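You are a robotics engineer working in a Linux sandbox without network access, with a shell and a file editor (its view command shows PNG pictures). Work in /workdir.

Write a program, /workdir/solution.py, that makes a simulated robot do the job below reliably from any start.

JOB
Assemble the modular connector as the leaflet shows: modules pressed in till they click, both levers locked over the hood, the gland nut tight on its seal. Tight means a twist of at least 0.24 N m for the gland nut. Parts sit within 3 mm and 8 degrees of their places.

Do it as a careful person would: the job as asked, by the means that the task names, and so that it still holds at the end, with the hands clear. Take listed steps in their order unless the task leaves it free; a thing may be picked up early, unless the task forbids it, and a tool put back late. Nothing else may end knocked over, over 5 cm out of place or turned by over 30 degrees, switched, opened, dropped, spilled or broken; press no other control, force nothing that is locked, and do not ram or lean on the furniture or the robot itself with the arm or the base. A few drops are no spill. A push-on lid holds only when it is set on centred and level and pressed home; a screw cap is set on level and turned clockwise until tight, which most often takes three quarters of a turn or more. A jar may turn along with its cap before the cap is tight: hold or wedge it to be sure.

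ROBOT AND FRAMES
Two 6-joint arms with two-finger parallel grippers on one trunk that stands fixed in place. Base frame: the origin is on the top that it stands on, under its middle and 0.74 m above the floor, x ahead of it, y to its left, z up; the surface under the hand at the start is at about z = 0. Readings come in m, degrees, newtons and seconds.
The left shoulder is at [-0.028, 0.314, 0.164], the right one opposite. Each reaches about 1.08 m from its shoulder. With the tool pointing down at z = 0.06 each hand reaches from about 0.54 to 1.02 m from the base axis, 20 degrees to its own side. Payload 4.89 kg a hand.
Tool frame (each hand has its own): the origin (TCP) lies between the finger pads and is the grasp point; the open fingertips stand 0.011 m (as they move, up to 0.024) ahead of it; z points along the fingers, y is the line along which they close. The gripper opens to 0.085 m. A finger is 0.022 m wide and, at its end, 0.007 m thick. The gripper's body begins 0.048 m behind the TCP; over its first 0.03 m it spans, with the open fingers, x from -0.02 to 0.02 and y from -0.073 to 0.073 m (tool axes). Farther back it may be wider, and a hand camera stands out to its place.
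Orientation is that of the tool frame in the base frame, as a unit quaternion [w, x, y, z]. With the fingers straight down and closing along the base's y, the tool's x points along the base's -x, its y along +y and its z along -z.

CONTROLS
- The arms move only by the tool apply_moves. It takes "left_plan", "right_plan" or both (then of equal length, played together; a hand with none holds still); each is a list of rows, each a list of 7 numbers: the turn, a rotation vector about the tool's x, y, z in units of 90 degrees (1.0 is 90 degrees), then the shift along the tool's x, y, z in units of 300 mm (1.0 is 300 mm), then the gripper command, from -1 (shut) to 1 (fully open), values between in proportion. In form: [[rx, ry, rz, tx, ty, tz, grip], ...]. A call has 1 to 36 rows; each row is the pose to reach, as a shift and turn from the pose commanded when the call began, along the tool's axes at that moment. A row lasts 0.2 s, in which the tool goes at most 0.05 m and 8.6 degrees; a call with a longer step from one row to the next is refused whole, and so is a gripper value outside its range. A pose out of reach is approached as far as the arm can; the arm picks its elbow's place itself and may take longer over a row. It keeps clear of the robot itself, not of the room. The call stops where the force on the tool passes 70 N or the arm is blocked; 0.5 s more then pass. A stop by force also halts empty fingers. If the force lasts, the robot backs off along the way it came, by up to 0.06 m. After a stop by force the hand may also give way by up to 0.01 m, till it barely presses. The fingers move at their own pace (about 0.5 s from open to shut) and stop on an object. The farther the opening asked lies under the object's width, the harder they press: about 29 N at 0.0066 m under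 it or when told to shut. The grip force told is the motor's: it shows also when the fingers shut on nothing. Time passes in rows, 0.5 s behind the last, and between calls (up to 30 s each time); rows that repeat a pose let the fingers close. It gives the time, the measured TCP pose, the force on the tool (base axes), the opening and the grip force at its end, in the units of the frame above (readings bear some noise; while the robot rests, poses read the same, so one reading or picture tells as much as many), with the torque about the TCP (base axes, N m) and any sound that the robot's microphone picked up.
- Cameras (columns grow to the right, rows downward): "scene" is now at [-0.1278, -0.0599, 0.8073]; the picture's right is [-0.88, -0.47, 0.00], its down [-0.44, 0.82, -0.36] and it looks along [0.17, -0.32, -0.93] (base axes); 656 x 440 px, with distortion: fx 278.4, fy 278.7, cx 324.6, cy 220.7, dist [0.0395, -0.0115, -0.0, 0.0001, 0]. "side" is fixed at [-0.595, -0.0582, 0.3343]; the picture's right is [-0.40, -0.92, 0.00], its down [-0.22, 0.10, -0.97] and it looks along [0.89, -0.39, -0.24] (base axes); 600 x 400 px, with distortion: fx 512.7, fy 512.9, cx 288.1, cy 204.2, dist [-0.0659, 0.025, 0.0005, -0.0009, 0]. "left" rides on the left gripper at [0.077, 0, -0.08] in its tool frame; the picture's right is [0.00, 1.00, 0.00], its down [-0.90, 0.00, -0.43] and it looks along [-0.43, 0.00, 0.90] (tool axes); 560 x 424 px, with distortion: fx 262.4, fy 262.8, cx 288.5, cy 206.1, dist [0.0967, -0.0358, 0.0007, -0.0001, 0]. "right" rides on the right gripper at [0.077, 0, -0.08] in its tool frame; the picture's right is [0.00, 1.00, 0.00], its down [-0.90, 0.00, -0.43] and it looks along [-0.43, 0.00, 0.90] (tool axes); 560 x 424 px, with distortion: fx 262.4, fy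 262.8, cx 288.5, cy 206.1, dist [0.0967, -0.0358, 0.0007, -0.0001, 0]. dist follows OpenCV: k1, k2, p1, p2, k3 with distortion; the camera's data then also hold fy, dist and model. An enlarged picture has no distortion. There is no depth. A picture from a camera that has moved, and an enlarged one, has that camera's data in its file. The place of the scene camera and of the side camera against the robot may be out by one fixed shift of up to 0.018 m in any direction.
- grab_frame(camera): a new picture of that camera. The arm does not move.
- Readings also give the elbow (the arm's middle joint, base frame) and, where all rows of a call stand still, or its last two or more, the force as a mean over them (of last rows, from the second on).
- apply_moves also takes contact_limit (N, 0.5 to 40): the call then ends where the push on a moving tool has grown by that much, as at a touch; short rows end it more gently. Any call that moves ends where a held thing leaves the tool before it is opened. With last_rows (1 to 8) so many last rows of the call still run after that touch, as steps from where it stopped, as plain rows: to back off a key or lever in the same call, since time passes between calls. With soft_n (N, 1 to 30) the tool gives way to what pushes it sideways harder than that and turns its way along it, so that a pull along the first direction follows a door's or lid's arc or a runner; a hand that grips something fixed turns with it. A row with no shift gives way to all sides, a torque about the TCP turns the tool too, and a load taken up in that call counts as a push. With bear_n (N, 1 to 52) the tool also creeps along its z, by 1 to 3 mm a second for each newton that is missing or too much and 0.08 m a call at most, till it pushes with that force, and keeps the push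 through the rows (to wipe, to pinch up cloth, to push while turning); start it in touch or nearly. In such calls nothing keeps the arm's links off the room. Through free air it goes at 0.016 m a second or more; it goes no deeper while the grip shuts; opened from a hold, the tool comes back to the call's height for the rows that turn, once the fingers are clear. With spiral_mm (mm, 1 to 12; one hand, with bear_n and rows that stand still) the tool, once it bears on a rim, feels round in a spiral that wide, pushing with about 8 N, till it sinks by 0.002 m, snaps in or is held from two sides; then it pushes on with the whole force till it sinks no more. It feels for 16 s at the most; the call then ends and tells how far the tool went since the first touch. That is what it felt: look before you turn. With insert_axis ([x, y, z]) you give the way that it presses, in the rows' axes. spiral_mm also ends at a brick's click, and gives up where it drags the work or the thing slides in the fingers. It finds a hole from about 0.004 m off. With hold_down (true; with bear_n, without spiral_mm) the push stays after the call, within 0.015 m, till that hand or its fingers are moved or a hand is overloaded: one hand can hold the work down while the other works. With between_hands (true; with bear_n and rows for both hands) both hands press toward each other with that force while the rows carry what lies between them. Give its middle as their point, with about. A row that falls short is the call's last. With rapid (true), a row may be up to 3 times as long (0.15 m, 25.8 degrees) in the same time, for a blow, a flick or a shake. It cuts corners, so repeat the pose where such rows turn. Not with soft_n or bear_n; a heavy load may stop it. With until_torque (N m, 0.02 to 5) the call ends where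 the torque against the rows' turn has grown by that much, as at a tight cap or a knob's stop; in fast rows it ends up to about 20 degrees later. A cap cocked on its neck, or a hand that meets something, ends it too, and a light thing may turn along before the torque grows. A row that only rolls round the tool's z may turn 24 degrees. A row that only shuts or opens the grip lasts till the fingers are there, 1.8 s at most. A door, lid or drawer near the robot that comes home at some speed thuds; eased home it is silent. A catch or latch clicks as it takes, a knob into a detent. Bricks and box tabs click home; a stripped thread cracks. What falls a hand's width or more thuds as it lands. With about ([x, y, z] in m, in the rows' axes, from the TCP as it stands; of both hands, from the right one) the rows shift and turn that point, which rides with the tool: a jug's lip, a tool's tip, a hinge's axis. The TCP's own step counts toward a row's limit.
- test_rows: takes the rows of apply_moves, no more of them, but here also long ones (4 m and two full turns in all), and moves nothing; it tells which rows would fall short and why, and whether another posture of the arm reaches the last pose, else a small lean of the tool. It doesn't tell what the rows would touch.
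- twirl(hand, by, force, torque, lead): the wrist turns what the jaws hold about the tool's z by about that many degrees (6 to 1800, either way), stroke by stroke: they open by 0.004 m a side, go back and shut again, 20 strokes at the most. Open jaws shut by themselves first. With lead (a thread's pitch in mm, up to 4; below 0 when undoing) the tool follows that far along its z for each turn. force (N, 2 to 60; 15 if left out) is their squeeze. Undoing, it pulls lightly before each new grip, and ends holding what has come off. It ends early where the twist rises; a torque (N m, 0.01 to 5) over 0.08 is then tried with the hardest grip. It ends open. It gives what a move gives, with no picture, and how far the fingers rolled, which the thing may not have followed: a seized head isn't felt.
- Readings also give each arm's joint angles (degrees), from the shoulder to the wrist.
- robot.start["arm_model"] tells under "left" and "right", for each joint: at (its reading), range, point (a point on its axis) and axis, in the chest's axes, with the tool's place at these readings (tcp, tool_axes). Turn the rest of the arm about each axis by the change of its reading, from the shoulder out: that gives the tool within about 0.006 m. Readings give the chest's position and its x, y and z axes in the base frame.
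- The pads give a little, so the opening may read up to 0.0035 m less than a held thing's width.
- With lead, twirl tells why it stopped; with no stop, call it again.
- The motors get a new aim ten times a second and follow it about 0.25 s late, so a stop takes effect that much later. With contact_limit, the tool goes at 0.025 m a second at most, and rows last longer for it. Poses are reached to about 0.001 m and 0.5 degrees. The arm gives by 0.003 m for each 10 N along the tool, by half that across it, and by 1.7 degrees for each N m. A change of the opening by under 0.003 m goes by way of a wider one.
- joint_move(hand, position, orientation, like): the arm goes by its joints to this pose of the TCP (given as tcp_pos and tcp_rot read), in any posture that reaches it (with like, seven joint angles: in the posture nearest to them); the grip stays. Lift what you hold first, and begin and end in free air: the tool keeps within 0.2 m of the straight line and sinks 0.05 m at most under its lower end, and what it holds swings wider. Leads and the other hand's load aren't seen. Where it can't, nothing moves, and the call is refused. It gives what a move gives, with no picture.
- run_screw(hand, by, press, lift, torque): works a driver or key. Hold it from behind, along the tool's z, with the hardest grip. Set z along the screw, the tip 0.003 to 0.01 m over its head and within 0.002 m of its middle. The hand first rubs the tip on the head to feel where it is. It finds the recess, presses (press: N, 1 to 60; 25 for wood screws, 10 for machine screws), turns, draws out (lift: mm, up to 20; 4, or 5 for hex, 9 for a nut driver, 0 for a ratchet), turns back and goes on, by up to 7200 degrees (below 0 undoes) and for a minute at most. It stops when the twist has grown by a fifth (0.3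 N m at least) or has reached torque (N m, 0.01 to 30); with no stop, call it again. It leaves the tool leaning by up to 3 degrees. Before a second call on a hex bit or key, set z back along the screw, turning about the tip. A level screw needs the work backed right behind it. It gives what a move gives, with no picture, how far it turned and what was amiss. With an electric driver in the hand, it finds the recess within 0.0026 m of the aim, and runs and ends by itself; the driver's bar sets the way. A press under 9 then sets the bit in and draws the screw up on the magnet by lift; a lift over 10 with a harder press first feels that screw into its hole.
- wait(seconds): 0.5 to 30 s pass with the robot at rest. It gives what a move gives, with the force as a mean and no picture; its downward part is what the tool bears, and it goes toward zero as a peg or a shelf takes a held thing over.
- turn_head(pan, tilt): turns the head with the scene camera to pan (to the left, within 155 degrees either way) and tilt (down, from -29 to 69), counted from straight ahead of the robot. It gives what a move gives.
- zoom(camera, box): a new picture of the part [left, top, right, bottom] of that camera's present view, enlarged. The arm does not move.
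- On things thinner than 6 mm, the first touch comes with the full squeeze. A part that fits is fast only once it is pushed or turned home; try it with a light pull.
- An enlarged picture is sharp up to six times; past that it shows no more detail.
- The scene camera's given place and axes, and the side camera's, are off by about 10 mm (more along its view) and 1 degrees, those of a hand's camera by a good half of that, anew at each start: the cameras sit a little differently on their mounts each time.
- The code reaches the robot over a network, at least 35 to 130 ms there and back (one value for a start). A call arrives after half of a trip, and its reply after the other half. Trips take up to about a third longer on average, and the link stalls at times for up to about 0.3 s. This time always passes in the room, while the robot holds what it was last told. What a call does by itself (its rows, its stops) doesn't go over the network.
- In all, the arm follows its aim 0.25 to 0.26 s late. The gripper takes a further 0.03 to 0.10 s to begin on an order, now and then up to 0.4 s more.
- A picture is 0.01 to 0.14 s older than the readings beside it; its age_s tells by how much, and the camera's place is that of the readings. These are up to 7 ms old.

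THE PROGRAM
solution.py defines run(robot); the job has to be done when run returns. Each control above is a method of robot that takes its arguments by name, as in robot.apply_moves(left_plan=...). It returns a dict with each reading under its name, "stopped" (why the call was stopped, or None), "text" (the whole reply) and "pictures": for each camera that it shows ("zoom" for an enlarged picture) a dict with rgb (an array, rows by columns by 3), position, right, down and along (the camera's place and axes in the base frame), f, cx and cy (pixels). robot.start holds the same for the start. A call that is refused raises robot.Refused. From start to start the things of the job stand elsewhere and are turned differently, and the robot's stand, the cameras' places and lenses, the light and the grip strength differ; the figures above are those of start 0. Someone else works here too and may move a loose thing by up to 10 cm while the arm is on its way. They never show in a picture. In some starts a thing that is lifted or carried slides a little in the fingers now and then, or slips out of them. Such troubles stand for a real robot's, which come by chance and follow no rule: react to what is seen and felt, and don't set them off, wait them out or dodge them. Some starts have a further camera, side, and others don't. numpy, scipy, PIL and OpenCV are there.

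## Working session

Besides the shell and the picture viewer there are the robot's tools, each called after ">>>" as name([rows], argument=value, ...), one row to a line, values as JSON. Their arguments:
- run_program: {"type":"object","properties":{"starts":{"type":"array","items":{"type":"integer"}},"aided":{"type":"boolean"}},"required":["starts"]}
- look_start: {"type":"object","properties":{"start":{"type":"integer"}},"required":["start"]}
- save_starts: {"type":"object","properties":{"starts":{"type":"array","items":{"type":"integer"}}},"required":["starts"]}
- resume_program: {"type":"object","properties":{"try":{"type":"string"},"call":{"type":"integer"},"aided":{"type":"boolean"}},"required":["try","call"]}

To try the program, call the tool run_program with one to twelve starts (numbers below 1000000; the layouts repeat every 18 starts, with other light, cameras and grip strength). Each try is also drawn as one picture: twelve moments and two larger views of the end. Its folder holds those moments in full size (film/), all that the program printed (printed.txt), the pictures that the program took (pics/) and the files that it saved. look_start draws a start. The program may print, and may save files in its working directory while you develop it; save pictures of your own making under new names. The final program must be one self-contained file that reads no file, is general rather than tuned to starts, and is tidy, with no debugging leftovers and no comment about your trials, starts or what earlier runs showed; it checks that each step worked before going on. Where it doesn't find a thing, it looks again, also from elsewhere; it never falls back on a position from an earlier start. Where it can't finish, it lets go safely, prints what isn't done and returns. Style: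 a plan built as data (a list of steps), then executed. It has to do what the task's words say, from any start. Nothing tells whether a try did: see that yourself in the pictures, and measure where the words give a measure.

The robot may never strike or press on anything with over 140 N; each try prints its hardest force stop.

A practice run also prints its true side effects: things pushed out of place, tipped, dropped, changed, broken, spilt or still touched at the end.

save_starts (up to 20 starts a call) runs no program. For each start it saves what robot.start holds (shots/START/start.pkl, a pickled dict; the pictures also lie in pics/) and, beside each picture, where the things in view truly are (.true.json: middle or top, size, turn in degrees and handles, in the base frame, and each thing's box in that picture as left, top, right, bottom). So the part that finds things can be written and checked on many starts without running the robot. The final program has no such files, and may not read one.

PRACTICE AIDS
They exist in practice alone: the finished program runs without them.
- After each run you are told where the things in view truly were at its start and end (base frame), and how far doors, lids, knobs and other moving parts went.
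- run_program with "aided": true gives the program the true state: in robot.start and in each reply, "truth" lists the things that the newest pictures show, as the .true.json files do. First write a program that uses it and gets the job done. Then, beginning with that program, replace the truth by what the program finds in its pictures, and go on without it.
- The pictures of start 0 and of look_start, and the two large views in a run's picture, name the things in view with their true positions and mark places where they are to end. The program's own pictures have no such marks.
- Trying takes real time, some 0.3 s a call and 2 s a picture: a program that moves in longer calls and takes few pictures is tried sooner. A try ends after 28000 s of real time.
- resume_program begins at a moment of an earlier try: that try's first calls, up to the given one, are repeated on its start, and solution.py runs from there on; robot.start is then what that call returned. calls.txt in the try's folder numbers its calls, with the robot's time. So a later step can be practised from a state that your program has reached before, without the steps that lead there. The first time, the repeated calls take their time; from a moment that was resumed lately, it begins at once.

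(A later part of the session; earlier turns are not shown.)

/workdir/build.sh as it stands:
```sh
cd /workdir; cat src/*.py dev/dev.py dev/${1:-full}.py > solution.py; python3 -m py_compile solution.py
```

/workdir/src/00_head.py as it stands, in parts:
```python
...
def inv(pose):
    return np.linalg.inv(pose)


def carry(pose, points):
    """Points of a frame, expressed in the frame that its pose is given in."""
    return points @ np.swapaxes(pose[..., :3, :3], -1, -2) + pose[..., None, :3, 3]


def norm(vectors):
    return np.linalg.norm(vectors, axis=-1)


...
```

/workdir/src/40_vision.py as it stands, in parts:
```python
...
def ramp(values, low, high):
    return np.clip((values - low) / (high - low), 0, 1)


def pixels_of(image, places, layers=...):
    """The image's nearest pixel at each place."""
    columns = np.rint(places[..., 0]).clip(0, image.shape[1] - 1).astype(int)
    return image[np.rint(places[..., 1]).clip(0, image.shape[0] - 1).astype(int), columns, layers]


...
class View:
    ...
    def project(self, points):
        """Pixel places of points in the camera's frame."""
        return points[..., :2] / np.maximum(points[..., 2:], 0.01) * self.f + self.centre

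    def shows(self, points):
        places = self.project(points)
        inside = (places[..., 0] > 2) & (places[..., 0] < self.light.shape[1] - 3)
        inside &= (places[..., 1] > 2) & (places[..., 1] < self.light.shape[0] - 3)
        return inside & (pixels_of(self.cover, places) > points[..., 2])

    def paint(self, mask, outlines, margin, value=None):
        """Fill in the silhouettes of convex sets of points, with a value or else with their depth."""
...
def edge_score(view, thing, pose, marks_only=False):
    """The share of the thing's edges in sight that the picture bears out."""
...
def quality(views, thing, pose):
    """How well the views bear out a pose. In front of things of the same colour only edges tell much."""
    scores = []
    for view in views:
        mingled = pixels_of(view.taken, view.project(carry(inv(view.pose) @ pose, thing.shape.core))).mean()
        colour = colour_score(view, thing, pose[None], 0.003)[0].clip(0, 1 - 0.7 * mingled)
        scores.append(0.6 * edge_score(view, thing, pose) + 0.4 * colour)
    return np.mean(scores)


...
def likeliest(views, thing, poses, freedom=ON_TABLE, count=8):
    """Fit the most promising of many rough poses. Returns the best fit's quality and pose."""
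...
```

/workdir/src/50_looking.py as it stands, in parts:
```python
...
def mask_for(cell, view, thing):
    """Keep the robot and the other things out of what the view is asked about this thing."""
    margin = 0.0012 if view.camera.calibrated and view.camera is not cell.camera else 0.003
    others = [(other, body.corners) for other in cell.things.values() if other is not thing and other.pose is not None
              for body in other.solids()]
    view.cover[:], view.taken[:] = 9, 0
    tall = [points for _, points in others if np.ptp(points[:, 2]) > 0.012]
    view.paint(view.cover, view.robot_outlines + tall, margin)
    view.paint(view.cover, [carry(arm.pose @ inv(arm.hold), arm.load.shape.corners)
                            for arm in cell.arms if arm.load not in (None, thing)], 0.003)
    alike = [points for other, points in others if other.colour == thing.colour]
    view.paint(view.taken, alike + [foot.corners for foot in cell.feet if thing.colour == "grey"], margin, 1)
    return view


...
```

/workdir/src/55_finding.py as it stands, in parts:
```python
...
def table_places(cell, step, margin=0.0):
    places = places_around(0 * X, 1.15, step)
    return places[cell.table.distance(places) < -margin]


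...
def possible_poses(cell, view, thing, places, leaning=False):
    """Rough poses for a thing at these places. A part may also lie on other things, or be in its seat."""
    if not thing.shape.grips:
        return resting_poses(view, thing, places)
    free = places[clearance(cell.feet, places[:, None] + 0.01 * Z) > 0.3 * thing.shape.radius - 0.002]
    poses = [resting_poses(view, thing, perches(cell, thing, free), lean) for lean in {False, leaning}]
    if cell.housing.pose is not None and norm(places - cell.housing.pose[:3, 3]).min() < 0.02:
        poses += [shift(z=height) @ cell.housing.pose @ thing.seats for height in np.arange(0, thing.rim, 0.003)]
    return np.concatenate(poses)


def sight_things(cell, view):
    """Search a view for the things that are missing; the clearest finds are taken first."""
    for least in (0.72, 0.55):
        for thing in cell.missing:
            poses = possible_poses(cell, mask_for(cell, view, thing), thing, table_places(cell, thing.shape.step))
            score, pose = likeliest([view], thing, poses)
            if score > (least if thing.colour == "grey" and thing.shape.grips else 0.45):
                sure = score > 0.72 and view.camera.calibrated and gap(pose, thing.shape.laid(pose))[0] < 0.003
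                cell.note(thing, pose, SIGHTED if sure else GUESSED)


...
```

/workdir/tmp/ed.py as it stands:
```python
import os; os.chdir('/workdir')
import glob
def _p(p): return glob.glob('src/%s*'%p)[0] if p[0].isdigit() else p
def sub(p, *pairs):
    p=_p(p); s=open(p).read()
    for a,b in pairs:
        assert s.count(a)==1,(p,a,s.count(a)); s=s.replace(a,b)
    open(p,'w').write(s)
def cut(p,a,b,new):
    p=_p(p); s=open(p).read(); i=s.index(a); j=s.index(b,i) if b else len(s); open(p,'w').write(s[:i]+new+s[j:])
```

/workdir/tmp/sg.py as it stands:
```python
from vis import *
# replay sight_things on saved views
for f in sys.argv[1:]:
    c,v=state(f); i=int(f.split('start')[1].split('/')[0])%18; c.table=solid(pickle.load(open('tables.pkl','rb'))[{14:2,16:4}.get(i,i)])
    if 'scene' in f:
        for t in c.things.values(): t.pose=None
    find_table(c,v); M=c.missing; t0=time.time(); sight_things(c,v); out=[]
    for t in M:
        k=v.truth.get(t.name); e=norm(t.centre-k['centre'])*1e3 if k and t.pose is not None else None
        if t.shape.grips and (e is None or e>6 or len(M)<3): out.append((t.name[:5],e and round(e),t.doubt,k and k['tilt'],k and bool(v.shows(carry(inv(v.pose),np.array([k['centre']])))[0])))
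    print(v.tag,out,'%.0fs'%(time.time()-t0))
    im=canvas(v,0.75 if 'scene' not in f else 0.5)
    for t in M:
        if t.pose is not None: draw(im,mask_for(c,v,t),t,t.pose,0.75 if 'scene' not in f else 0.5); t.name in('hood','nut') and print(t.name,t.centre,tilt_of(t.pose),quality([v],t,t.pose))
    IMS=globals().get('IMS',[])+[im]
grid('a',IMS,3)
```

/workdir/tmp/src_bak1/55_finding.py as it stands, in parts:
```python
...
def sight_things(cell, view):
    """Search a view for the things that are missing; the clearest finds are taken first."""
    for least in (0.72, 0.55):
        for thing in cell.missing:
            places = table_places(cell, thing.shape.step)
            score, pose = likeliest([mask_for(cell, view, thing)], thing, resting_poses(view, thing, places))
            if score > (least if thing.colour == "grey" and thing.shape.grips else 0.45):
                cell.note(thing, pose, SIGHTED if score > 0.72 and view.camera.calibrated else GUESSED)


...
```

View /workdir/tmp/a.jpg

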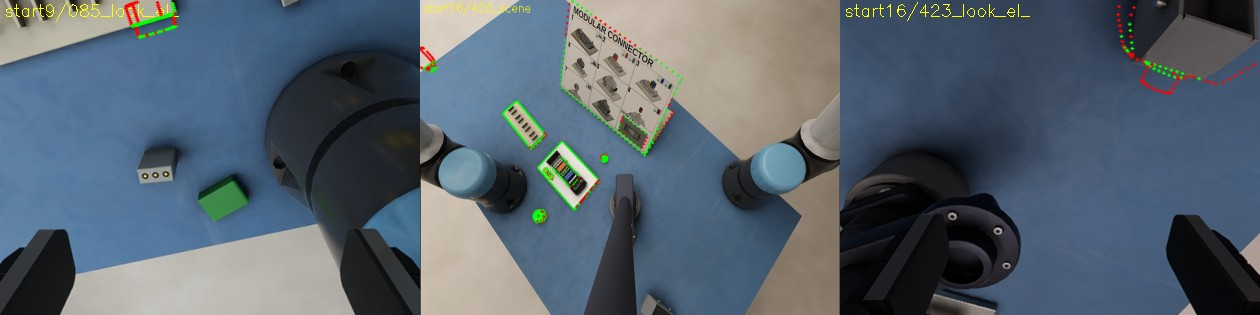

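```bash
cd /workdir/tmp; cat > e12.py <<'EOF'
from ed import *
sub('40',("""        mingled = pixels_of(view.taken, view.project(carry(inv(view.pose) @ pose, thing.shape.core))).mean()
""","""        core = carry(inv(view.pose) @ pose, thing.shape.core)
        mingled = pixels_of(view.taken, view.project(core)).mean()
"""),("0.6 * edge_score(view, thing, pose) + 0.4 * colour)","0.6 * edge_score(view, thing, pose) * ramp(view.shows(core).mean(), -0.5, 0.7) + 0.4 * colour)"))
sub('50',("""    view.cover[:], view.taken[:] = 9, 0
""","""    view.cover[:], view.taken[:] = 9, 0
    if thing.colour == "grey" and thing.shape.grips:     # the floor is grey too
        view.paint(view.taken, [cell.table.corners * (X + Y)], 0, 1)
        view.taken ^= 1
"""))
sub('55',("""            poses = possible_poses(cell, mask_for(cell, view, thing), thing, table_places(cell, thing.shape.step))
            score, pose = likeliest([view], thing, poses)
""","""            places = table_places(cell, thing.shape.step)
            if least < 0.72 and thing.whereabouts is not None:
                places = places[norm((places - thing.whereabouts)[:, :2]) < 0.3]
            score, pose = likeliest([view], thing, possible_poses(cell, mask_for(cell, view, thing), thing, places))
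"""),("norm(places - cell.housing.pose[:3, 3]).min() < 0.02:","(norm(places - cell.housing.pose[:3, 3]) < 0.02).any():"),
("""the clearest finds are taken first.\"\"\"""","""clear finds first, then faint ones near their whereabouts.\"\"\""""),("that are missing; clear","that are missing: clear"))
EOF
python3 e12.py; cd /workdir/tmp; R=/workdir/runs; export OMP_NUM_THREADS=1; python3 sg.py $R/024_start9/085_look*.png $R/024_start16/{420_scene,423_look*}.png $(for s in 0 1 3 7 9; do ls $R/024_start$s/*scene.png | head -1; done) | grep start > f1.txt & python3 sg.py $(for s in 024_start11 024_start14 024_start15 024_start16 023_start5 023_start8 023_start10 023_start12; do ls $R/$s/*scene.png | head -1; done) | grep start; wait; cat f1.txt; cd ..; bash build.sh
```

```text
start11/010_scene [('hood', 16, 0.004, 0, True), ('blue ', 21, 0.004, 0, True), ('green', 20, 0.004, 90, True), ('orang', 20, 0.004, 90, True), ('grey ', 23, 0.004, 0, True), ('seal', 19, 0.004, 0, True), ('nut', 18, 0.004, 0, True)] 17s
start14/010_scene [('hood', 11, 0.004, 0, False), ('green', 8, 0.004, 0, False), ('orang', 8, 0.004, 0, False), ('grey ', 6, 0.004, 0, False)] 18s
start15/010_scene [('hood', 11, 0.004, 0, False), ('blue ', 12, 0.004, 90, False), ('green', 12, 0.004, 0, False), ('orang', 13, 0.004, 0, False), ('grey ', 12, 0.004, 0, False), ('seal', 12, 0.004, 0, False), ('nut', 12, 0.004, 0, True)] 15s
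start16/010_scene [('hood', 24, 0.004, 0, False), ('blue ', 27, 0.004, 0, True), ('green', 22, 0.004, 0, True), ('orang', 26, 0.004, 0, True), ('grey ', 608, 0.012, 0, False), ('seal', None, 0.0, None, None), ('nut', 17, 0.004, 0, False)] 19s
start5/009_scene [('hood', 9, 0.004, 0, False), ('blue ', 12, 0.004, 0, True), ('green', 9, 0.004, 0, True), ('orang', 8, 0.004, 90, True), ('grey ', 12, 0.004, 0, True), ('seal', 9, 0.004, 0, True), ('nut', 8, 0.004, 0, True)] 16s
start8/011_scene [('hood', 15, 0.004, 0, False), ('blue ', 20, 0.004, 0, False), ('green', 18, 0.004, 0, False), ('orang', 20, 0.004, 0, True), ('grey ', 20, 0.004, 0, False), ('seal', 15, 0.004, 0, False), ('nut', 21, 0.004, 0, False)] 16s
start10/010_scene [('hood', 15, 0.004, 0, False), ('blue ', 15, 0.004, 0, False), ('green', 18, 0.004, 0, False), ('orang', 17, 0.004, 0, False), ('grey ', 16, 0.004, 0, False), ('seal', 15, 0.004, 0, False), ('nut', 15, 0.004, 0, True)] 15s
start12/009_scene [('hood', 19, 0.004, 0, False), ('blue ', 11, 0.004, 0, True), ('green', 14, 0.004, 0, False), ('orang', 8, 0.004, 90, False), ('grey ', 7, 0.004, 0, False), ('seal', 18, 0.004, 0, True), ('nut', 13, 0.004, 0, True)] 14s
start9/085_look_el_ [('nut', 316, 0.012, 0, False)] 5s
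start16/420_scene [('hood', None, 0.001, 139, True)] 18s
start16/423_look_el_ [('hood', 25, 0.012, 139, True)] 3s
start0/010_scene [('hood', 27, 0.004, 0, False), ('blue ', 26, 0.012, 17, True), ('green', 24, 0.004, 0, True), ('orang', 24, 0.004, 0, True), ('grey ', 24, 0.004, 0, True), ('seal', 25, 0.004, 0, True), ('nut', 26, 0.004, 0, True)] 16s
start1/010_scene [('hood', 24, 0.004, 0, True), ('blue ', 40, 0.004, 90, True), ('green', 35, 0.004, 0, True), ('orang', 35, 0.004, 0, True), ('grey ', 36, 0.004, 90, True), ('seal', 24, 0.004, 0, True), ('nut', None, 0.0, 0, True)] 20s
start3/009_scene [('hood', 19, 0.004, 0, True), ('blue ', 23, 0.004, 0, True), ('green', 21, 0.004, 0, True), ('orang', 26, 0.004, 0, True), ('grey ', 26, 0.004, 0, True), ('seal', 19, 0.004, 0, True), ('nut', None, 0.0, 0, True)] 18s
start7/008_scene [('hood', 24, 0.012, 0, True), ('blue ', 24, 0.004, 0, True), ('green', 21, 0.004, 0, True), ('orang', 22, 0.004, 0, True), ('grey ', 23, 0.004, 0, False), ('seal', 22, 0.004, 0, True), ('nut', 27, 0.004, 0, True)] 21s
start9/009_scene [('hood', 15, 0.004, 0, True), ('blue ', 23, 0.004, 0, True), ('green', 23, 0.004, 90, True), ('orang', 20, 0.004, 0, False), ('grey ', 22, 0.004, 0, True), ('seal', 18, 0.004, 0, True), ('nut', None, 0.0, 0, False)] 20s
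```

>>> run_program(starts=[100,101,102,103,104,105,106,107,108,109,115,117])

```text
start 100: the program ran to its end; ended at 1308 s after 431 calls; force stops 0; side effects: none; picture: runs/025_start100/film.png
truly, at the start (base frame, m): connector housing middle [0.199, 0.314, 0.024], turned -129.0 degrees; connector hood middle [0.228, 0.168, 0.037], turned -150.0 degrees; gland seal middle [0.202, 0.022, 0.011], turned -53.0 degrees; grey power module middle [0.26, 0.475, 0.021], turned -147.0 degrees; orange signal module middle [0.471, 0.468, 0.021], turned 12.0 degrees; green data module middle [0.565, 0.464, 0.021], turned 118.0 degrees; blue air module middle [0.388, 0.232, 0.021], turned 13.0 degrees; gland nut middle [-0.035, 0.249, 0.011], turned 173.0 degrees; leaflet middle [0.4, 0.03, 0.133], turned -136.0 degrees; module board middle [0.346, 0.46, 0.009], turned -135.0 degrees; right locking lever middle [0.162, 0.268, 0.026], turned to 50.0 degrees (shut 0.0, open 50.0)
truly, at the end (base frame, m): connector housing middle [0.199, 0.314, 0.024], turned -129.0 degrees; connector hood middle [0.199, 0.314, 0.077], turned -130.0 degrees; gland seal middle [0.199, 0.315, 0.111], turned -8.0 degrees; grey power module middle [0.216, 0.335, 0.045], turned 51.0 degrees; orange signal module middle [0.205, 0.321, 0.045], turned 51.0 degrees; green data module middle [0.193, 0.307, 0.045], turned 51.0 degrees; blue air module middle [0.182, 0.293, 0.045], turned 51.0 degrees; gland nut middle [0.199, 0.314, 0.114], turned 114.0 degrees
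truly, parts that move: right locking lever turns from 0 (shut) to 50 (open) degrees: 50 at the start, -0 to 50 on the way, 0 at the end; left locking lever turns from 0 (shut) to 50 (open) degrees: 50 at the start, -0 to 50 on the way, 0 at the end
done: hands clear
setback: not found: nut; real 921 cpu 129;

start 101: the program ran to its end; ended at 1059 s after 376 calls; force stops 0; side effects: none; picture: runs/025_start101/film.png
truly, at the start (base frame, m): connector housing middle [0.205, 0.29, 0.024], turned -135.0 degrees; connector hood middle [0.123, 0.089, 0.037], turned -134.0 degrees; gland seal middle [0.354, 0.309, 0.011], turned 5.0 degrees; grey power module middle [0.345, 0.61, 0.021], turned -92.0 degrees; orange signal module middle [0.437, 0.421, 0.007], turned -47.0 degrees; green data module middle [0.069, 0.297, 0.007], turned -115.0 degrees; blue air module middle [0.231, 0.446, 0.021], turned 3.0 degrees; gland nut middle [0.247, 0.196, 0.011], turned 136.0 degrees; leaflet middle [0.414, 0.038, 0.133], turned -140.0 degrees; module board middle [0.361, 0.445, 0.009], turned -142.0 degrees
truly, at the end (base frame, m): connector housing middle [0.205, 0.29, 0.024], turned -135.0 degrees; connector hood middle [0.205, 0.29, 0.077], turned -135.0 degrees; gland seal middle [0.205, 0.291, 0.111], turned 57.0 degrees; grey power module middle [0.224, 0.309, 0.045], turned -135.0 degrees; orange signal module middle [0.211, 0.296, 0.045], turned -135.0 degrees; green data module middle [0.199, 0.284, 0.045], turned 44.0 degrees; blue air module middle [0.186, 0.271, 0.045], turned 45.0 degrees; gland nut middle [0.205, 0.29, 0.114], turned -42.0 degrees
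truly, parts that move: left locking lever turns from 0 (shut) to 50 (open) degrees: 50 at the start, -0 to 50 on the way, 0 at the end; right locking lever turns from 0 (shut) to 50 (open) degrees: 50 at the start, -0 to 50 on the way, 0 at the end
done: hands clear
grey slipped; blue slipped; real 800 cpu 89;

start 102: the program ran to its end; ended at 654 s after 280 calls; force stops 0; side effects: none; picture: runs/025_start102/film.png
truly, at the start (base frame, m): connector housing middle [0.159, 0.055, 0.024], turned 93.0 degrees; connector hood middle [0.024, 0.23, 0.037], turned -82.0 degrees; gland seal middle [0.283, 0.169, 0.011], turned -109.0 degrees; grey power module middle [0.07, -0.092, 0.021], turned 45.0 degrees; orange signal module middle [0.267, -0.165, 0.007], turned -166.0 degrees; green data module middle [0.366, -0.025, 0.021], turned -33.0 degrees; blue air module middle [0.179, -0.131, 0.029], turned 116.0 degrees; gland nut middle [0.27, -0.009, 0.011], turned 17.0 degrees
truly, at the end (base frame, m): connector housing middle [0.159, 0.055, 0.024], turned 93.0 degrees; connector hood middle [0.159, 0.055, 0.077], turned -88.0 degrees; gland seal middle [0.159, 0.055, 0.111], turned -107.0 degrees; grey power module middle [0.16, 0.028, 0.045], turned -87.0 degrees; orange signal module middle [0.159, 0.046, 0.045], turned -87.0 degrees; green data module middle [0.158, 0.064, 0.045], turned -87.0 degrees; blue air module middle [0.157, 0.082, 0.045], turned 92.0 degrees; gland nut middle [0.159, 0.055, 0.114], turned 7.0 degrees
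truly, parts that move: right locking lever turns from 0 (shut) to 50 (open) degrees: 50 at the start, -0 to 50 on the way, 0 at the end; left locking lever turns from 0 (shut) to 50 (open) degrees: 50 at the start, -0 to 50 on the way, 0 at the end
done: hands clear
grey slipped; real 573 cpu 59;

start 103: the program did not end by itself; ended at 175 s after 50 calls; force stops 0; side effects: none; picture: runs/025_start103/film.png
truly, at the start (base frame, m): connector housing middle [0.215, 0.271, 0.024], turned -147.0 degrees; connector hood middle [-0.001, 0.264, 0.037], turned -40.0 degrees; gland seal middle [0.185, 0.087, 0.011], turned 125.0 degrees; grey power module middle [0.36, 0.312, 0.021], turned 33.0 degrees; orange signal module middle [0.441, 0.422, 0.007], turned 69.0 degrees; green data module middle [0.316, 0.496, 0.021], turned -88.0 degrees; blue air module middle [0.346, 0.589, 0.021], turned 27.0 degrees; gland nut middle [0.082, 0.116, 0.011], turned -108.0 degrees; leaflet middle [0.394, 0.073, 0.133], turned -142.0 degrees; module board middle [0.38, 0.453, 0.009], turned -135.0 degrees; left locking lever middle [0.265, 0.304, 0.026], turned to 50.0 degrees (shut 0.0, open 50.0); right locking lever middle [0.166, 0.238, 0.026], turned to 50.0 degrees (shut 0.0, open 50.0)
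truly, at the end (base frame, m): connector housing middle [0.215, 0.271, 0.024], turned -147.0 degrees; connector hood middle [-0.001, 0.264, 0.037], turned -40.0 degrees; gland seal middle [0.185, 0.087, 0.011], turned 125.0 degrees; grey power module middle [0.36, 0.312, 0.021], turned 33.0 degrees; orange signal module middle [0.441, 0.422, 0.007], turned 69.0 degrees; green data module middle [0.316, 0.496, 0.021], turned -88.0 degrees; blue air module middle [0.346, 0.589, 0.021], turned 27.0 degrees; gland nut middle [0.082, 0.116, 0.011], turned -108.0 degrees; leaflet middle [0.394, 0.073, 0.133], turned -142.0 degrees; left locking lever middle [0.265, 0.304, 0.026], turned to 50.0 degrees (shut 0.0, open 50.0); right locking lever middle [0.166, 0.238, 0.026], turned to 50.0 degrees (shut 0.0, open 50.0); module board middle [0.38, 0.453, 0.009], turned -135.0 degrees
truly, parts that move: left locking lever turns from 0 (shut) to 50 (open) degrees: 50 at the start, 50 to 50 on the way, 50 at the end; right locking lever turns from 0 (shut) to 50 (open) degrees: 50 at the start, 50 to 50 on the way, 50 at the end

start 104: the program ran to its end; ended at 681 s after 293 calls; force stops 0; side effects: none; picture: runs/025_start104/film.png
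truly, at the start (base frame, m): connector housing middle [0.195, 0.192, 0.024], turned -90.0 degrees; connector hood middle [0.163, -0.12, 0.037], turned 122.0 degrees; gland seal middle [0.078, 0.155, 0.011], turned -123.0 degrees; grey power module middle [0.229, 0.426, 0.021], turned 145.0 degrees; orange signal module middle [0.275, 0.515, 0.021], turned 108.0 degrees; green data module middle [0.291, 0.209, 0.021], turned -13.0 degrees; blue air module middle [0.093, 0.272, 0.021], turned -6.0 degrees; gland nut middle [0.01, 0.093, 0.011], turned 28.0 degrees; leaflet middle [0.469, 0.321, 0.133], turned -77.0 degrees; module board middle [0.17, 0.42, 0.009], turned -90.0 degrees; left locking lever middle [0.195, 0.252, 0.026], turned to 50.0 degrees (shut 0.0, open 50.0); right locking lever middle [0.195, 0.133, 0.026], turned to 50.0 degrees (shut 0.0, open 50.0)
truly, at the end (base frame, m): connector housing middle [0.195, 0.192, 0.024], turned -90.0 degrees; connector hood middle [0.195, 0.192, 0.077], turned -90.0 degrees; gland seal middle [0.195, 0.193, 0.111], turned -131.0 degrees; grey power module middle [0.195, 0.219, 0.045], turned -91.0 degrees; orange signal module middle [0.195, 0.201, 0.045], turned -90.0 degrees; green data module middle [0.195, 0.183, 0.045], turned 90.0 degrees; blue air module middle [0.195, 0.165, 0.045], turned -91.0 degrees; gland nut middle [0.195, 0.192, 0.114], turned 6.0 degrees
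truly, parts that move: left locking lever turns from 0 (shut) to 50 (open) degrees: 50 at the start, -0 to 50 on the way, 0 at the end; right locking lever turns from 0 (shut) to 50 (open) degrees: 50 at the start, -0 to 50 on the way, 0 at the end
done: hands clear
real 545 cpu 40;

start 105: the program ran to its end; ended at 699 s after 285 calls; force stops 0; side effects: none; picture: runs/025_start105/film.png
truly, at the start (base frame, m): connector housing middle [0.114, 0.188, 0.024], turned 94.0 degrees; connector hood middle [0.249, 0.31, 0.037], turned -7.0 degrees; gland seal middle [0.237, 0.219, 0.011], turned 78.0 degrees; grey power module middle [0.253, 0.145, 0.021], turned -83.0 degrees; orange signal module middle [0.19, -0.154, 0.021], turned -179.0 degrees; green data module middle [-0.014, 0.117, 0.021], turned 122.0 degrees; blue air module middle [0.283, 0.086, 0.007], turned -11.0 degrees; gland nut middle [-0.057, 0.214, 0.011], turned 55.0 degrees; module board middle [0.258, -0.025, 0.009], turned 85.0 degrees; left locking lever middle [0.119, 0.129, 0.026], turned to 50.0 degrees (shut 0.0, open 50.0)
truly, at the end (base frame, m): connector housing middle [0.114, 0.188, 0.024], turned 94.0 degrees; connector hood middle [0.114, 0.189, 0.077], turned 94.0 degrees; gland seal middle [0.114, 0.189, 0.111], turned -99.0 degrees; grey power module middle [0.116, 0.162, 0.045], turned -86.0 degrees; orange signal module middle [0.115, 0.18, 0.045], turned 94.0 degrees; green data module middle [0.114, 0.197, 0.045], turned 94.0 degrees; blue air module middle [0.112, 0.215, 0.045], turned -86.0 degrees; gland nut middle [0.114, 0.189, 0.114], turned 66.0 degrees
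truly, parts that move: left locking lever turns from 0 (shut) to 50 (open) degrees: 50 at the start, -0 to 50 on the way, 0 at the end; right locking lever turns from 0 (shut) to 50 (open) degrees: 50 at the start, -0 to 50 on the way, 0 at the end
done: hands clear
real 508 cpu 38;

start 106: the program ran to its end; ended at 1003 s after 346 calls; force stops 0; side effects: none; picture: runs/025_start106/film.png
truly, at the start (base frame, m): connector housing middle [0.101, 0.204, 0.024], turned -133.0 degrees; connector hood middle [0.268, 0.195, 0.037], turned -125.0 degrees; gland seal middle [0.084, -0.007, 0.011], turned -5.0 degrees; grey power module middle [0.161, 0.534, 0.021], turned -68.0 degrees; orange signal module middle [0.334, 0.325, 0.021], turned 44.0 degrees; green data module middle [0.195, 0.296, 0.021], turned -144.0 degrees; blue air module middle [0.373, 0.38, 0.021], turned -125.0 degrees; gland nut middle [-0.025, 0.286, 0.011], turned 9.0 degrees; leaflet middle [0.364, 0.034, 0.133], turned -128.0 degrees; left locking lever middle [0.142, 0.248, 0.026], turned to 50.0 degrees (shut 0.0, open 50.0); module board middle [0.276, 0.389, 0.009], turned -135.0 degrees; right locking lever middle [0.061, 0.16, 0.026], turned to 50.0 degrees (shut 0.0, open 50.0)
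truly, at the end (base frame, m): connector housing middle [0.101, 0.203, 0.024], turned -133.0 degrees; connector hood middle [0.101, 0.204, 0.077], turned -133.0 degrees; gland seal middle [0.101, 0.203, 0.111], turned 40.0 degrees; grey power module middle [0.12, 0.223, 0.045], turned -133.0 degrees; orange signal module middle [0.107, 0.21, 0.045], turned -133.0 degrees; green data module middle [0.095, 0.197, 0.045], turned -133.0 degrees; blue air module middle [0.083, 0.184, 0.045], turned -133.0 degrees; gland nut middle [0.101, 0.204, 0.114], turned -162.0 degrees
truly, parts that move: left locking lever turns from 0 (shut) to 50 (open) degrees: 50 at the start, 0 to 50 on the way, 0 at the end; right locking lever turns from 0 (shut) to 50 (open) degrees: 50 at the start, -0 to 50 on the way, 0 at the end
done: hands clear
left arm was held up: the fingers did not close squarely on the seal; nut slipped; real 777 cpu 95;

start 107: the program ran to its end; ended at 609 s after 246 calls; force stops 0; side effects: none; picture: runs/025_start107/film.png
truly, at the start (base frame, m): connector housing middle [0.164, 0.055, 0.024], turned 97.0 degrees; connector hood middle [0.252, 0.278, 0.037], turned -86.0 degrees; gland seal middle [0.132, 0.291, 0.011], turned 40.0 degrees; grey power module middle [0.343, -0.103, 0.021], turned 72.0 degrees; orange signal module middle [0.316, -0.055, 0.021], turned 131.0 degrees; green data module middle [0.314, 0.151, 0.021], turned 115.0 degrees; blue air module middle [0.273, -0.209, 0.021], turned 88.0 degrees; gland nut middle [0.002, 0.144, 0.011], turned -73.0 degrees
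truly, at the end (base frame, m): connector housing middle [0.164, 0.055, 0.024], turned 97.0 degrees; connector hood middle [0.164, 0.055, 0.077], turned -83.0 degrees; gland seal middle [0.164, 0.055, 0.111], turned 56.0 degrees; grey power module middle [0.167, 0.028, 0.045], turned -83.0 degrees; orange signal module middle [0.165, 0.046, 0.045], turned -83.0 degrees; green data module middle [0.163, 0.064, 0.045], turned -84.0 degrees; blue air module middle [0.16, 0.082, 0.045], turned 97.0 degrees; gland nut middle [0.164, 0.055, 0.114], turned -170.0 degrees
truly, parts that move: right locking lever turns from 0 (shut) to 50 (open) degrees: 50 at the start, -0 to 50 on the way, 0 at the end; left locking lever turns from 0 (shut) to 50 (open) degrees: 50 at the start, -0 to 50 on the way, 0 at the end
done: hands clear
real 512 cpu 43;

start 108: the program ran to its end; ended at 895 s after 342 calls; force stops 0; side effects: none; picture: runs/025_start108/film.png
truly, at the start (base frame, m): connector housing middle [0.205, -0.29, 0.024], turned -45.0 degrees; connector hood middle [0.396, -0.389, 0.037], turned -142.0 degrees; gland seal middle [0.26, -0.583, 0.011], turned -137.0 degrees; grey power module middle [0.175, -0.149, 0.021], turned -45.0 degrees; orange signal module middle [0.159, -0.092, 0.021], turned 76.0 degrees; green data module middle [-0.02, -0.081, 0.021], turned -124.0 degrees; blue air module middle [0.028, -0.264, 0.024], turned -86.0 degrees; gland nut middle [0.301, -0.426, 0.011], turned -110.0 degrees; leaflet middle [0.426, -0.093, 0.133], turned -37.0 degrees; right locking lever middle [0.247, -0.332, 0.026], turned to 50.0 degrees (shut 0.0, open 50.0); left locking lever middle [0.163, -0.248, 0.026], turned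 to 50.0 degrees (shut 0.0, open 50.0)
truly, at the end (base frame, m): connector housing middle [0.205, -0.29, 0.024], turned -45.0 degrees; connector hood middle [0.205, -0.29, 0.077], turned -46.0 degrees; gland seal middle [0.205, -0.29, 0.111], turned 32.0 degrees; grey power module middle [0.186, -0.271, 0.045], turned 135.0 degrees; orange signal module middle [0.199, -0.283, 0.045], turned -45.0 degrees; green data module middle [0.212, -0.296, 0.045], turned -45.0 degrees; blue air module middle [0.224, -0.309, 0.045], turned 134.0 degrees; gland nut middle [0.205, -0.29, 0.114], turned 16.0 degrees
truly, parts that move: right locking lever turns from 0 (shut) to 50 (open) degrees: 50 at the start, -0 to 50 on the way, 0 at the end; left locking lever turns from 0 (shut) to 50 (open) degrees: 50 at the start, -0 to 50 on the way, 0 at the end
done: hands clear
right arm was held up: the fingers did not close squarely on the seal; seal does not sit in its place; real 695 cpu 77;

start 109: the program ran to its end; ended at 3097 s after 799 calls; force stops 0; side effects: none; picture: runs/025_start109/film.png
truly, at the start (base frame, m): connector housing middle [0.205, 0.29, 0.024], turned -135.0 degrees; connector hood middle [0.161, 0.088, 0.037], turned -158.0 degrees; gland seal middle [0.087, 0.154, 0.011], turned -37.0 degrees; grey power module middle [0.335, 0.357, 0.007], turned -15.0 degrees; orange signal module middle [0.337, 0.285, 0.021], turned 68.0 degrees; green data module middle [0.29, 0.376, 0.021], turned -119.0 degrees; blue air module middle [0.341, 0.509, 0.007], turned -101.0 degrees; gland nut middle [0.273, 0.208, 0.011], turned 63.0 degrees; leaflet middle [0.419, 0.061, 0.133], turned -130.0 degrees; module board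 middle [0.382, 0.447, 0.009], turned -164.0 degrees; left locking lever middle [0.247, 0.332, 0.026], turned to 50.0 degrees (shut 0.0, open 50.0); right locking lever middle [0.163, 0.248, 0.026], turned to 50.0 degrees (shut 0.0, open 50.0)
truly, at the end (base frame, m): connector housing middle [0.148, 0.312, 0.024], turned -140.0 degrees; connector hood middle [0.161, 0.088, 0.037], turned -158.0 degrees; gland seal middle [0.087, 0.154, 0.011], turned -37.0 degrees; grey power module middle [0.194, 0.196, 0.021], turned -45.0 degrees; orange signal module middle [0.337, 0.285, 0.021], turned 68.0 degrees; green data module middle [0.29, 0.376, 0.021], turned -119.0 degrees; blue air module middle [0.434, 0.345, 0.021], turned -135.0 degrees; gland nut middle [0.273, 0.208, 0.011], turned 63.0 degrees
truly, parts that move: left locking lever turns from 0 (shut) to 50 (open) degrees: 50 at the start, 50 to 50 on the way, 50 at the end; right locking lever turns from 0 (shut) to 50 (open) degrees: 50 at the start, 50 to 50 on the way, 50 at the end
done: nut upright and within reach
housing is no longer in its place; grey could not be brought within reach; grey could not be brought within reach; grey could not be brought within reach; grey could not be brought within reach; grey could not be brought within reach; grey could not be brought within reach; Traceback (most recent call last):; RuntimeError: dev cap on time; real 2704 cpu 1074;

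start 115: the program ran to its end; ended at 1377 s after 487 calls; force stops 0; side effects: none; picture: runs/025_start115/film.png
truly, at the start (base frame, m): connector housing middle [0.2, -0.313, 0.024], turned -34.0 degrees; connector hood middle [0.22, -0.542, 0.037], turned 132.0 degrees; gland seal middle [0.214, -0.147, 0.011], turned -131.0 degrees; grey power module middle [-0.155, -0.239, 0.021], turned 106.0 degrees; orange signal module middle [0.231, -0.188, 0.021], turned 93.0 degrees; green data module middle [0.15, -0.111, 0.021], turned -35.0 degrees; blue air module middle [0.045, -0.263, 0.021], turned 17.0 degrees; gland nut middle [0.357, -0.357, 0.011], turned 33.0 degrees; leaflet middle [0.428, -0.17, 0.133], turned -42.0 degrees; right locking lever middle [0.249, -0.346, 0.026], turned to 50.0 degrees (shut 0.0, open 50.0)
truly, at the end (base frame, m): connector housing middle [0.2, -0.313, 0.024], turned -34.0 degrees; connector hood middle [0.199, -0.313, 0.077], turned 145.0 degrees; gland seal middle [0.199, -0.313, 0.111], turned -150.0 degrees; grey power module middle [0.177, -0.298, 0.045], turned 146.0 degrees; orange signal module middle [0.192, -0.308, 0.045], turned 146.0 degrees; green data module middle [0.207, -0.318, 0.045], turned 146.0 degrees; blue air module middle [0.222, -0.328, 0.045], turned -34.0 degrees; gland nut middle [0.199, -0.313, 0.114], turned -5.0 degrees
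truly, parts that move: right locking lever turns from 0 (shut) to 50 (open) degrees: 50 at the start, -0 to 50 on the way, 0 at the end; left locking lever turns from 0 (shut) to 50 (open) degrees: 50 at the start, -0 to 50 on the way, 0 at the end
done: hands clear
grey slipped; grey slipped; green slipped; green slipped; hood slipped; hood slipped; real 1027 cpu 150;

start 117: the program ran to its end; ended at 1164 s after 384 calls; force stops 0; side effects: none; picture: runs/025_start117/film.png
truly, at the start (base frame, m): connector housing middle [0.231, -0.313, 0.024], turned -36.0 degrees; connector hood middle [0.389, -0.468, 0.037], turned 25.0 degrees; gland seal middle [0.301, -0.428, 0.011], turned -150.0 degrees; grey power module middle [-0.045, -0.281, 0.021], turned 36.0 degrees; orange signal module middle [0.114, -0.111, 0.021], turned 1.0 degrees; green data module middle [-0.053, -0.355, 0.007], turned -51.0 degrees; blue air module middle [0.116, 0.007, 0.021], turned -31.0 degrees; gland nut middle [0.157, -0.523, 0.011], turned -15.0 degrees; leaflet middle [0.355, -0.117, 0.133], turned -43.0 degrees; right locking lever middle [0.279, -0.348, 0.026], turned to 50.0 degrees (shut 0.0, open 50.0); left locking lever middle [0.183, -0.278, 0.026], turned to 50.0 degrees (shut 0.0, open 50.0)
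truly, at the end (base frame, m): connector housing middle [0.231, -0.313, 0.024], turned -36.0 degrees; connector hood middle [0.231, -0.313, 0.077], turned 144.0 degrees; gland seal middle [0.23, -0.313, 0.111], turned 27.0 degrees; orange signal module middle [0.223, -0.308, 0.045], turned -36.0 degrees; blue air module middle [0.253, -0.329, 0.045], turned 144.0 degrees; gland nut middle [0.231, -0.313, 0.114], turned -95.0 degrees
truly, parts that move: right locking lever turns from 0 (shut) to 50 (open) degrees: 50 at the start, -0 to 50 on the way, 0 at the end; left locking lever turns from 0 (shut) to 50 (open) degrees: 50 at the start, -0 to 50 on the way, 0 at the end
done: hands clear
hood is no longer in its place; real 883 cpu 121;
```

```bash
cd /workdir; ls; ls runs | tail -30; wc -l src/*.py; ls runs/025_start103; cat runs/025_start103/printed.txt | tail -20; tail -20 runs/025_start103/calls.txt
```

```text
__pycache__
build.sh
dev
drops.sh
pics
runs
shots
solution.py
src
start0
tmp
023_start10
023_start11
023_start12
023_start15
023_start31
023_start5
023_start7
023_start8
023_start9
024_start0
024_start1
024_start11
024_start14
024_start15
024_start16
024_start3
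024_start7
024_start9
025_start100
025_start101
025_start102
025_start103
025_start104
025_start105
025_start106
025_start107
025_start108
025_start109
025_start115
025_start117
   87 src/00_head.py
  179 src/10_space.py
  181 src/20_things.py
  271 src/30_arm.py
  307 src/40_vision.py
   97 src/50_looking.py
  259 src/55_finding.py
  257 src/60_handling.py
  207 src/70_steps.py
   94 src/90_run.py
 1939 total
010_scene.pkl
010_scene.png
013_calibra_housing.pkl
013_calibra_housing.png
016_calibra_housing.pkl
016_calibra_housing.png
018_calibra_housing.pkl
018_calibra_housing.png
020_calibra_housing.pkl
020_calibra_housing.png
023_calibra_housing.pkl
023_calibra_housing.png
025_calibra_housing.pkl
025_calibra_housing.png
031_calibra_housing.pkl
031_calibra_housing.png
033_calibra_housing.pkl
033_calibra_housing.png
036_calibra_housing.pkl
036_calibra_housing.png
038_calibra_housing.pkl
038_calibra_housing.png
040_calibra_housing.pkl
040_calibra_housing.png
042_inspect_seal.pkl
042_inspect_seal.png
046_look_el_.pkl
046_look_el_.png
050_look_el_.pkl
050_look_el_.png
calls.txt
film
film.png
log.txt
pics
printed.txt
solution.py
31 111.7 s zoom
32 116.0 s apply_moves
33 116.1 s zoom
34 121.2 s apply_moves
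35 123.4 s apply_moves
36 123.5 s zoom
37 127.4 s apply_moves
38 127.5 s zoom
39 132.3 s apply_moves
40 132.4 s zoom
41 135.0 s apply_moves
42 135.0 s zoom
43 143.6 s apply_moves
44 148.9 s apply_moves
45 153.3 s apply_moves
46 153.4 s zoom
47 160.4 s apply_moves
48 168.2 s apply_moves
49 175.1 s apply_moves
50 175.2 s zoom
```

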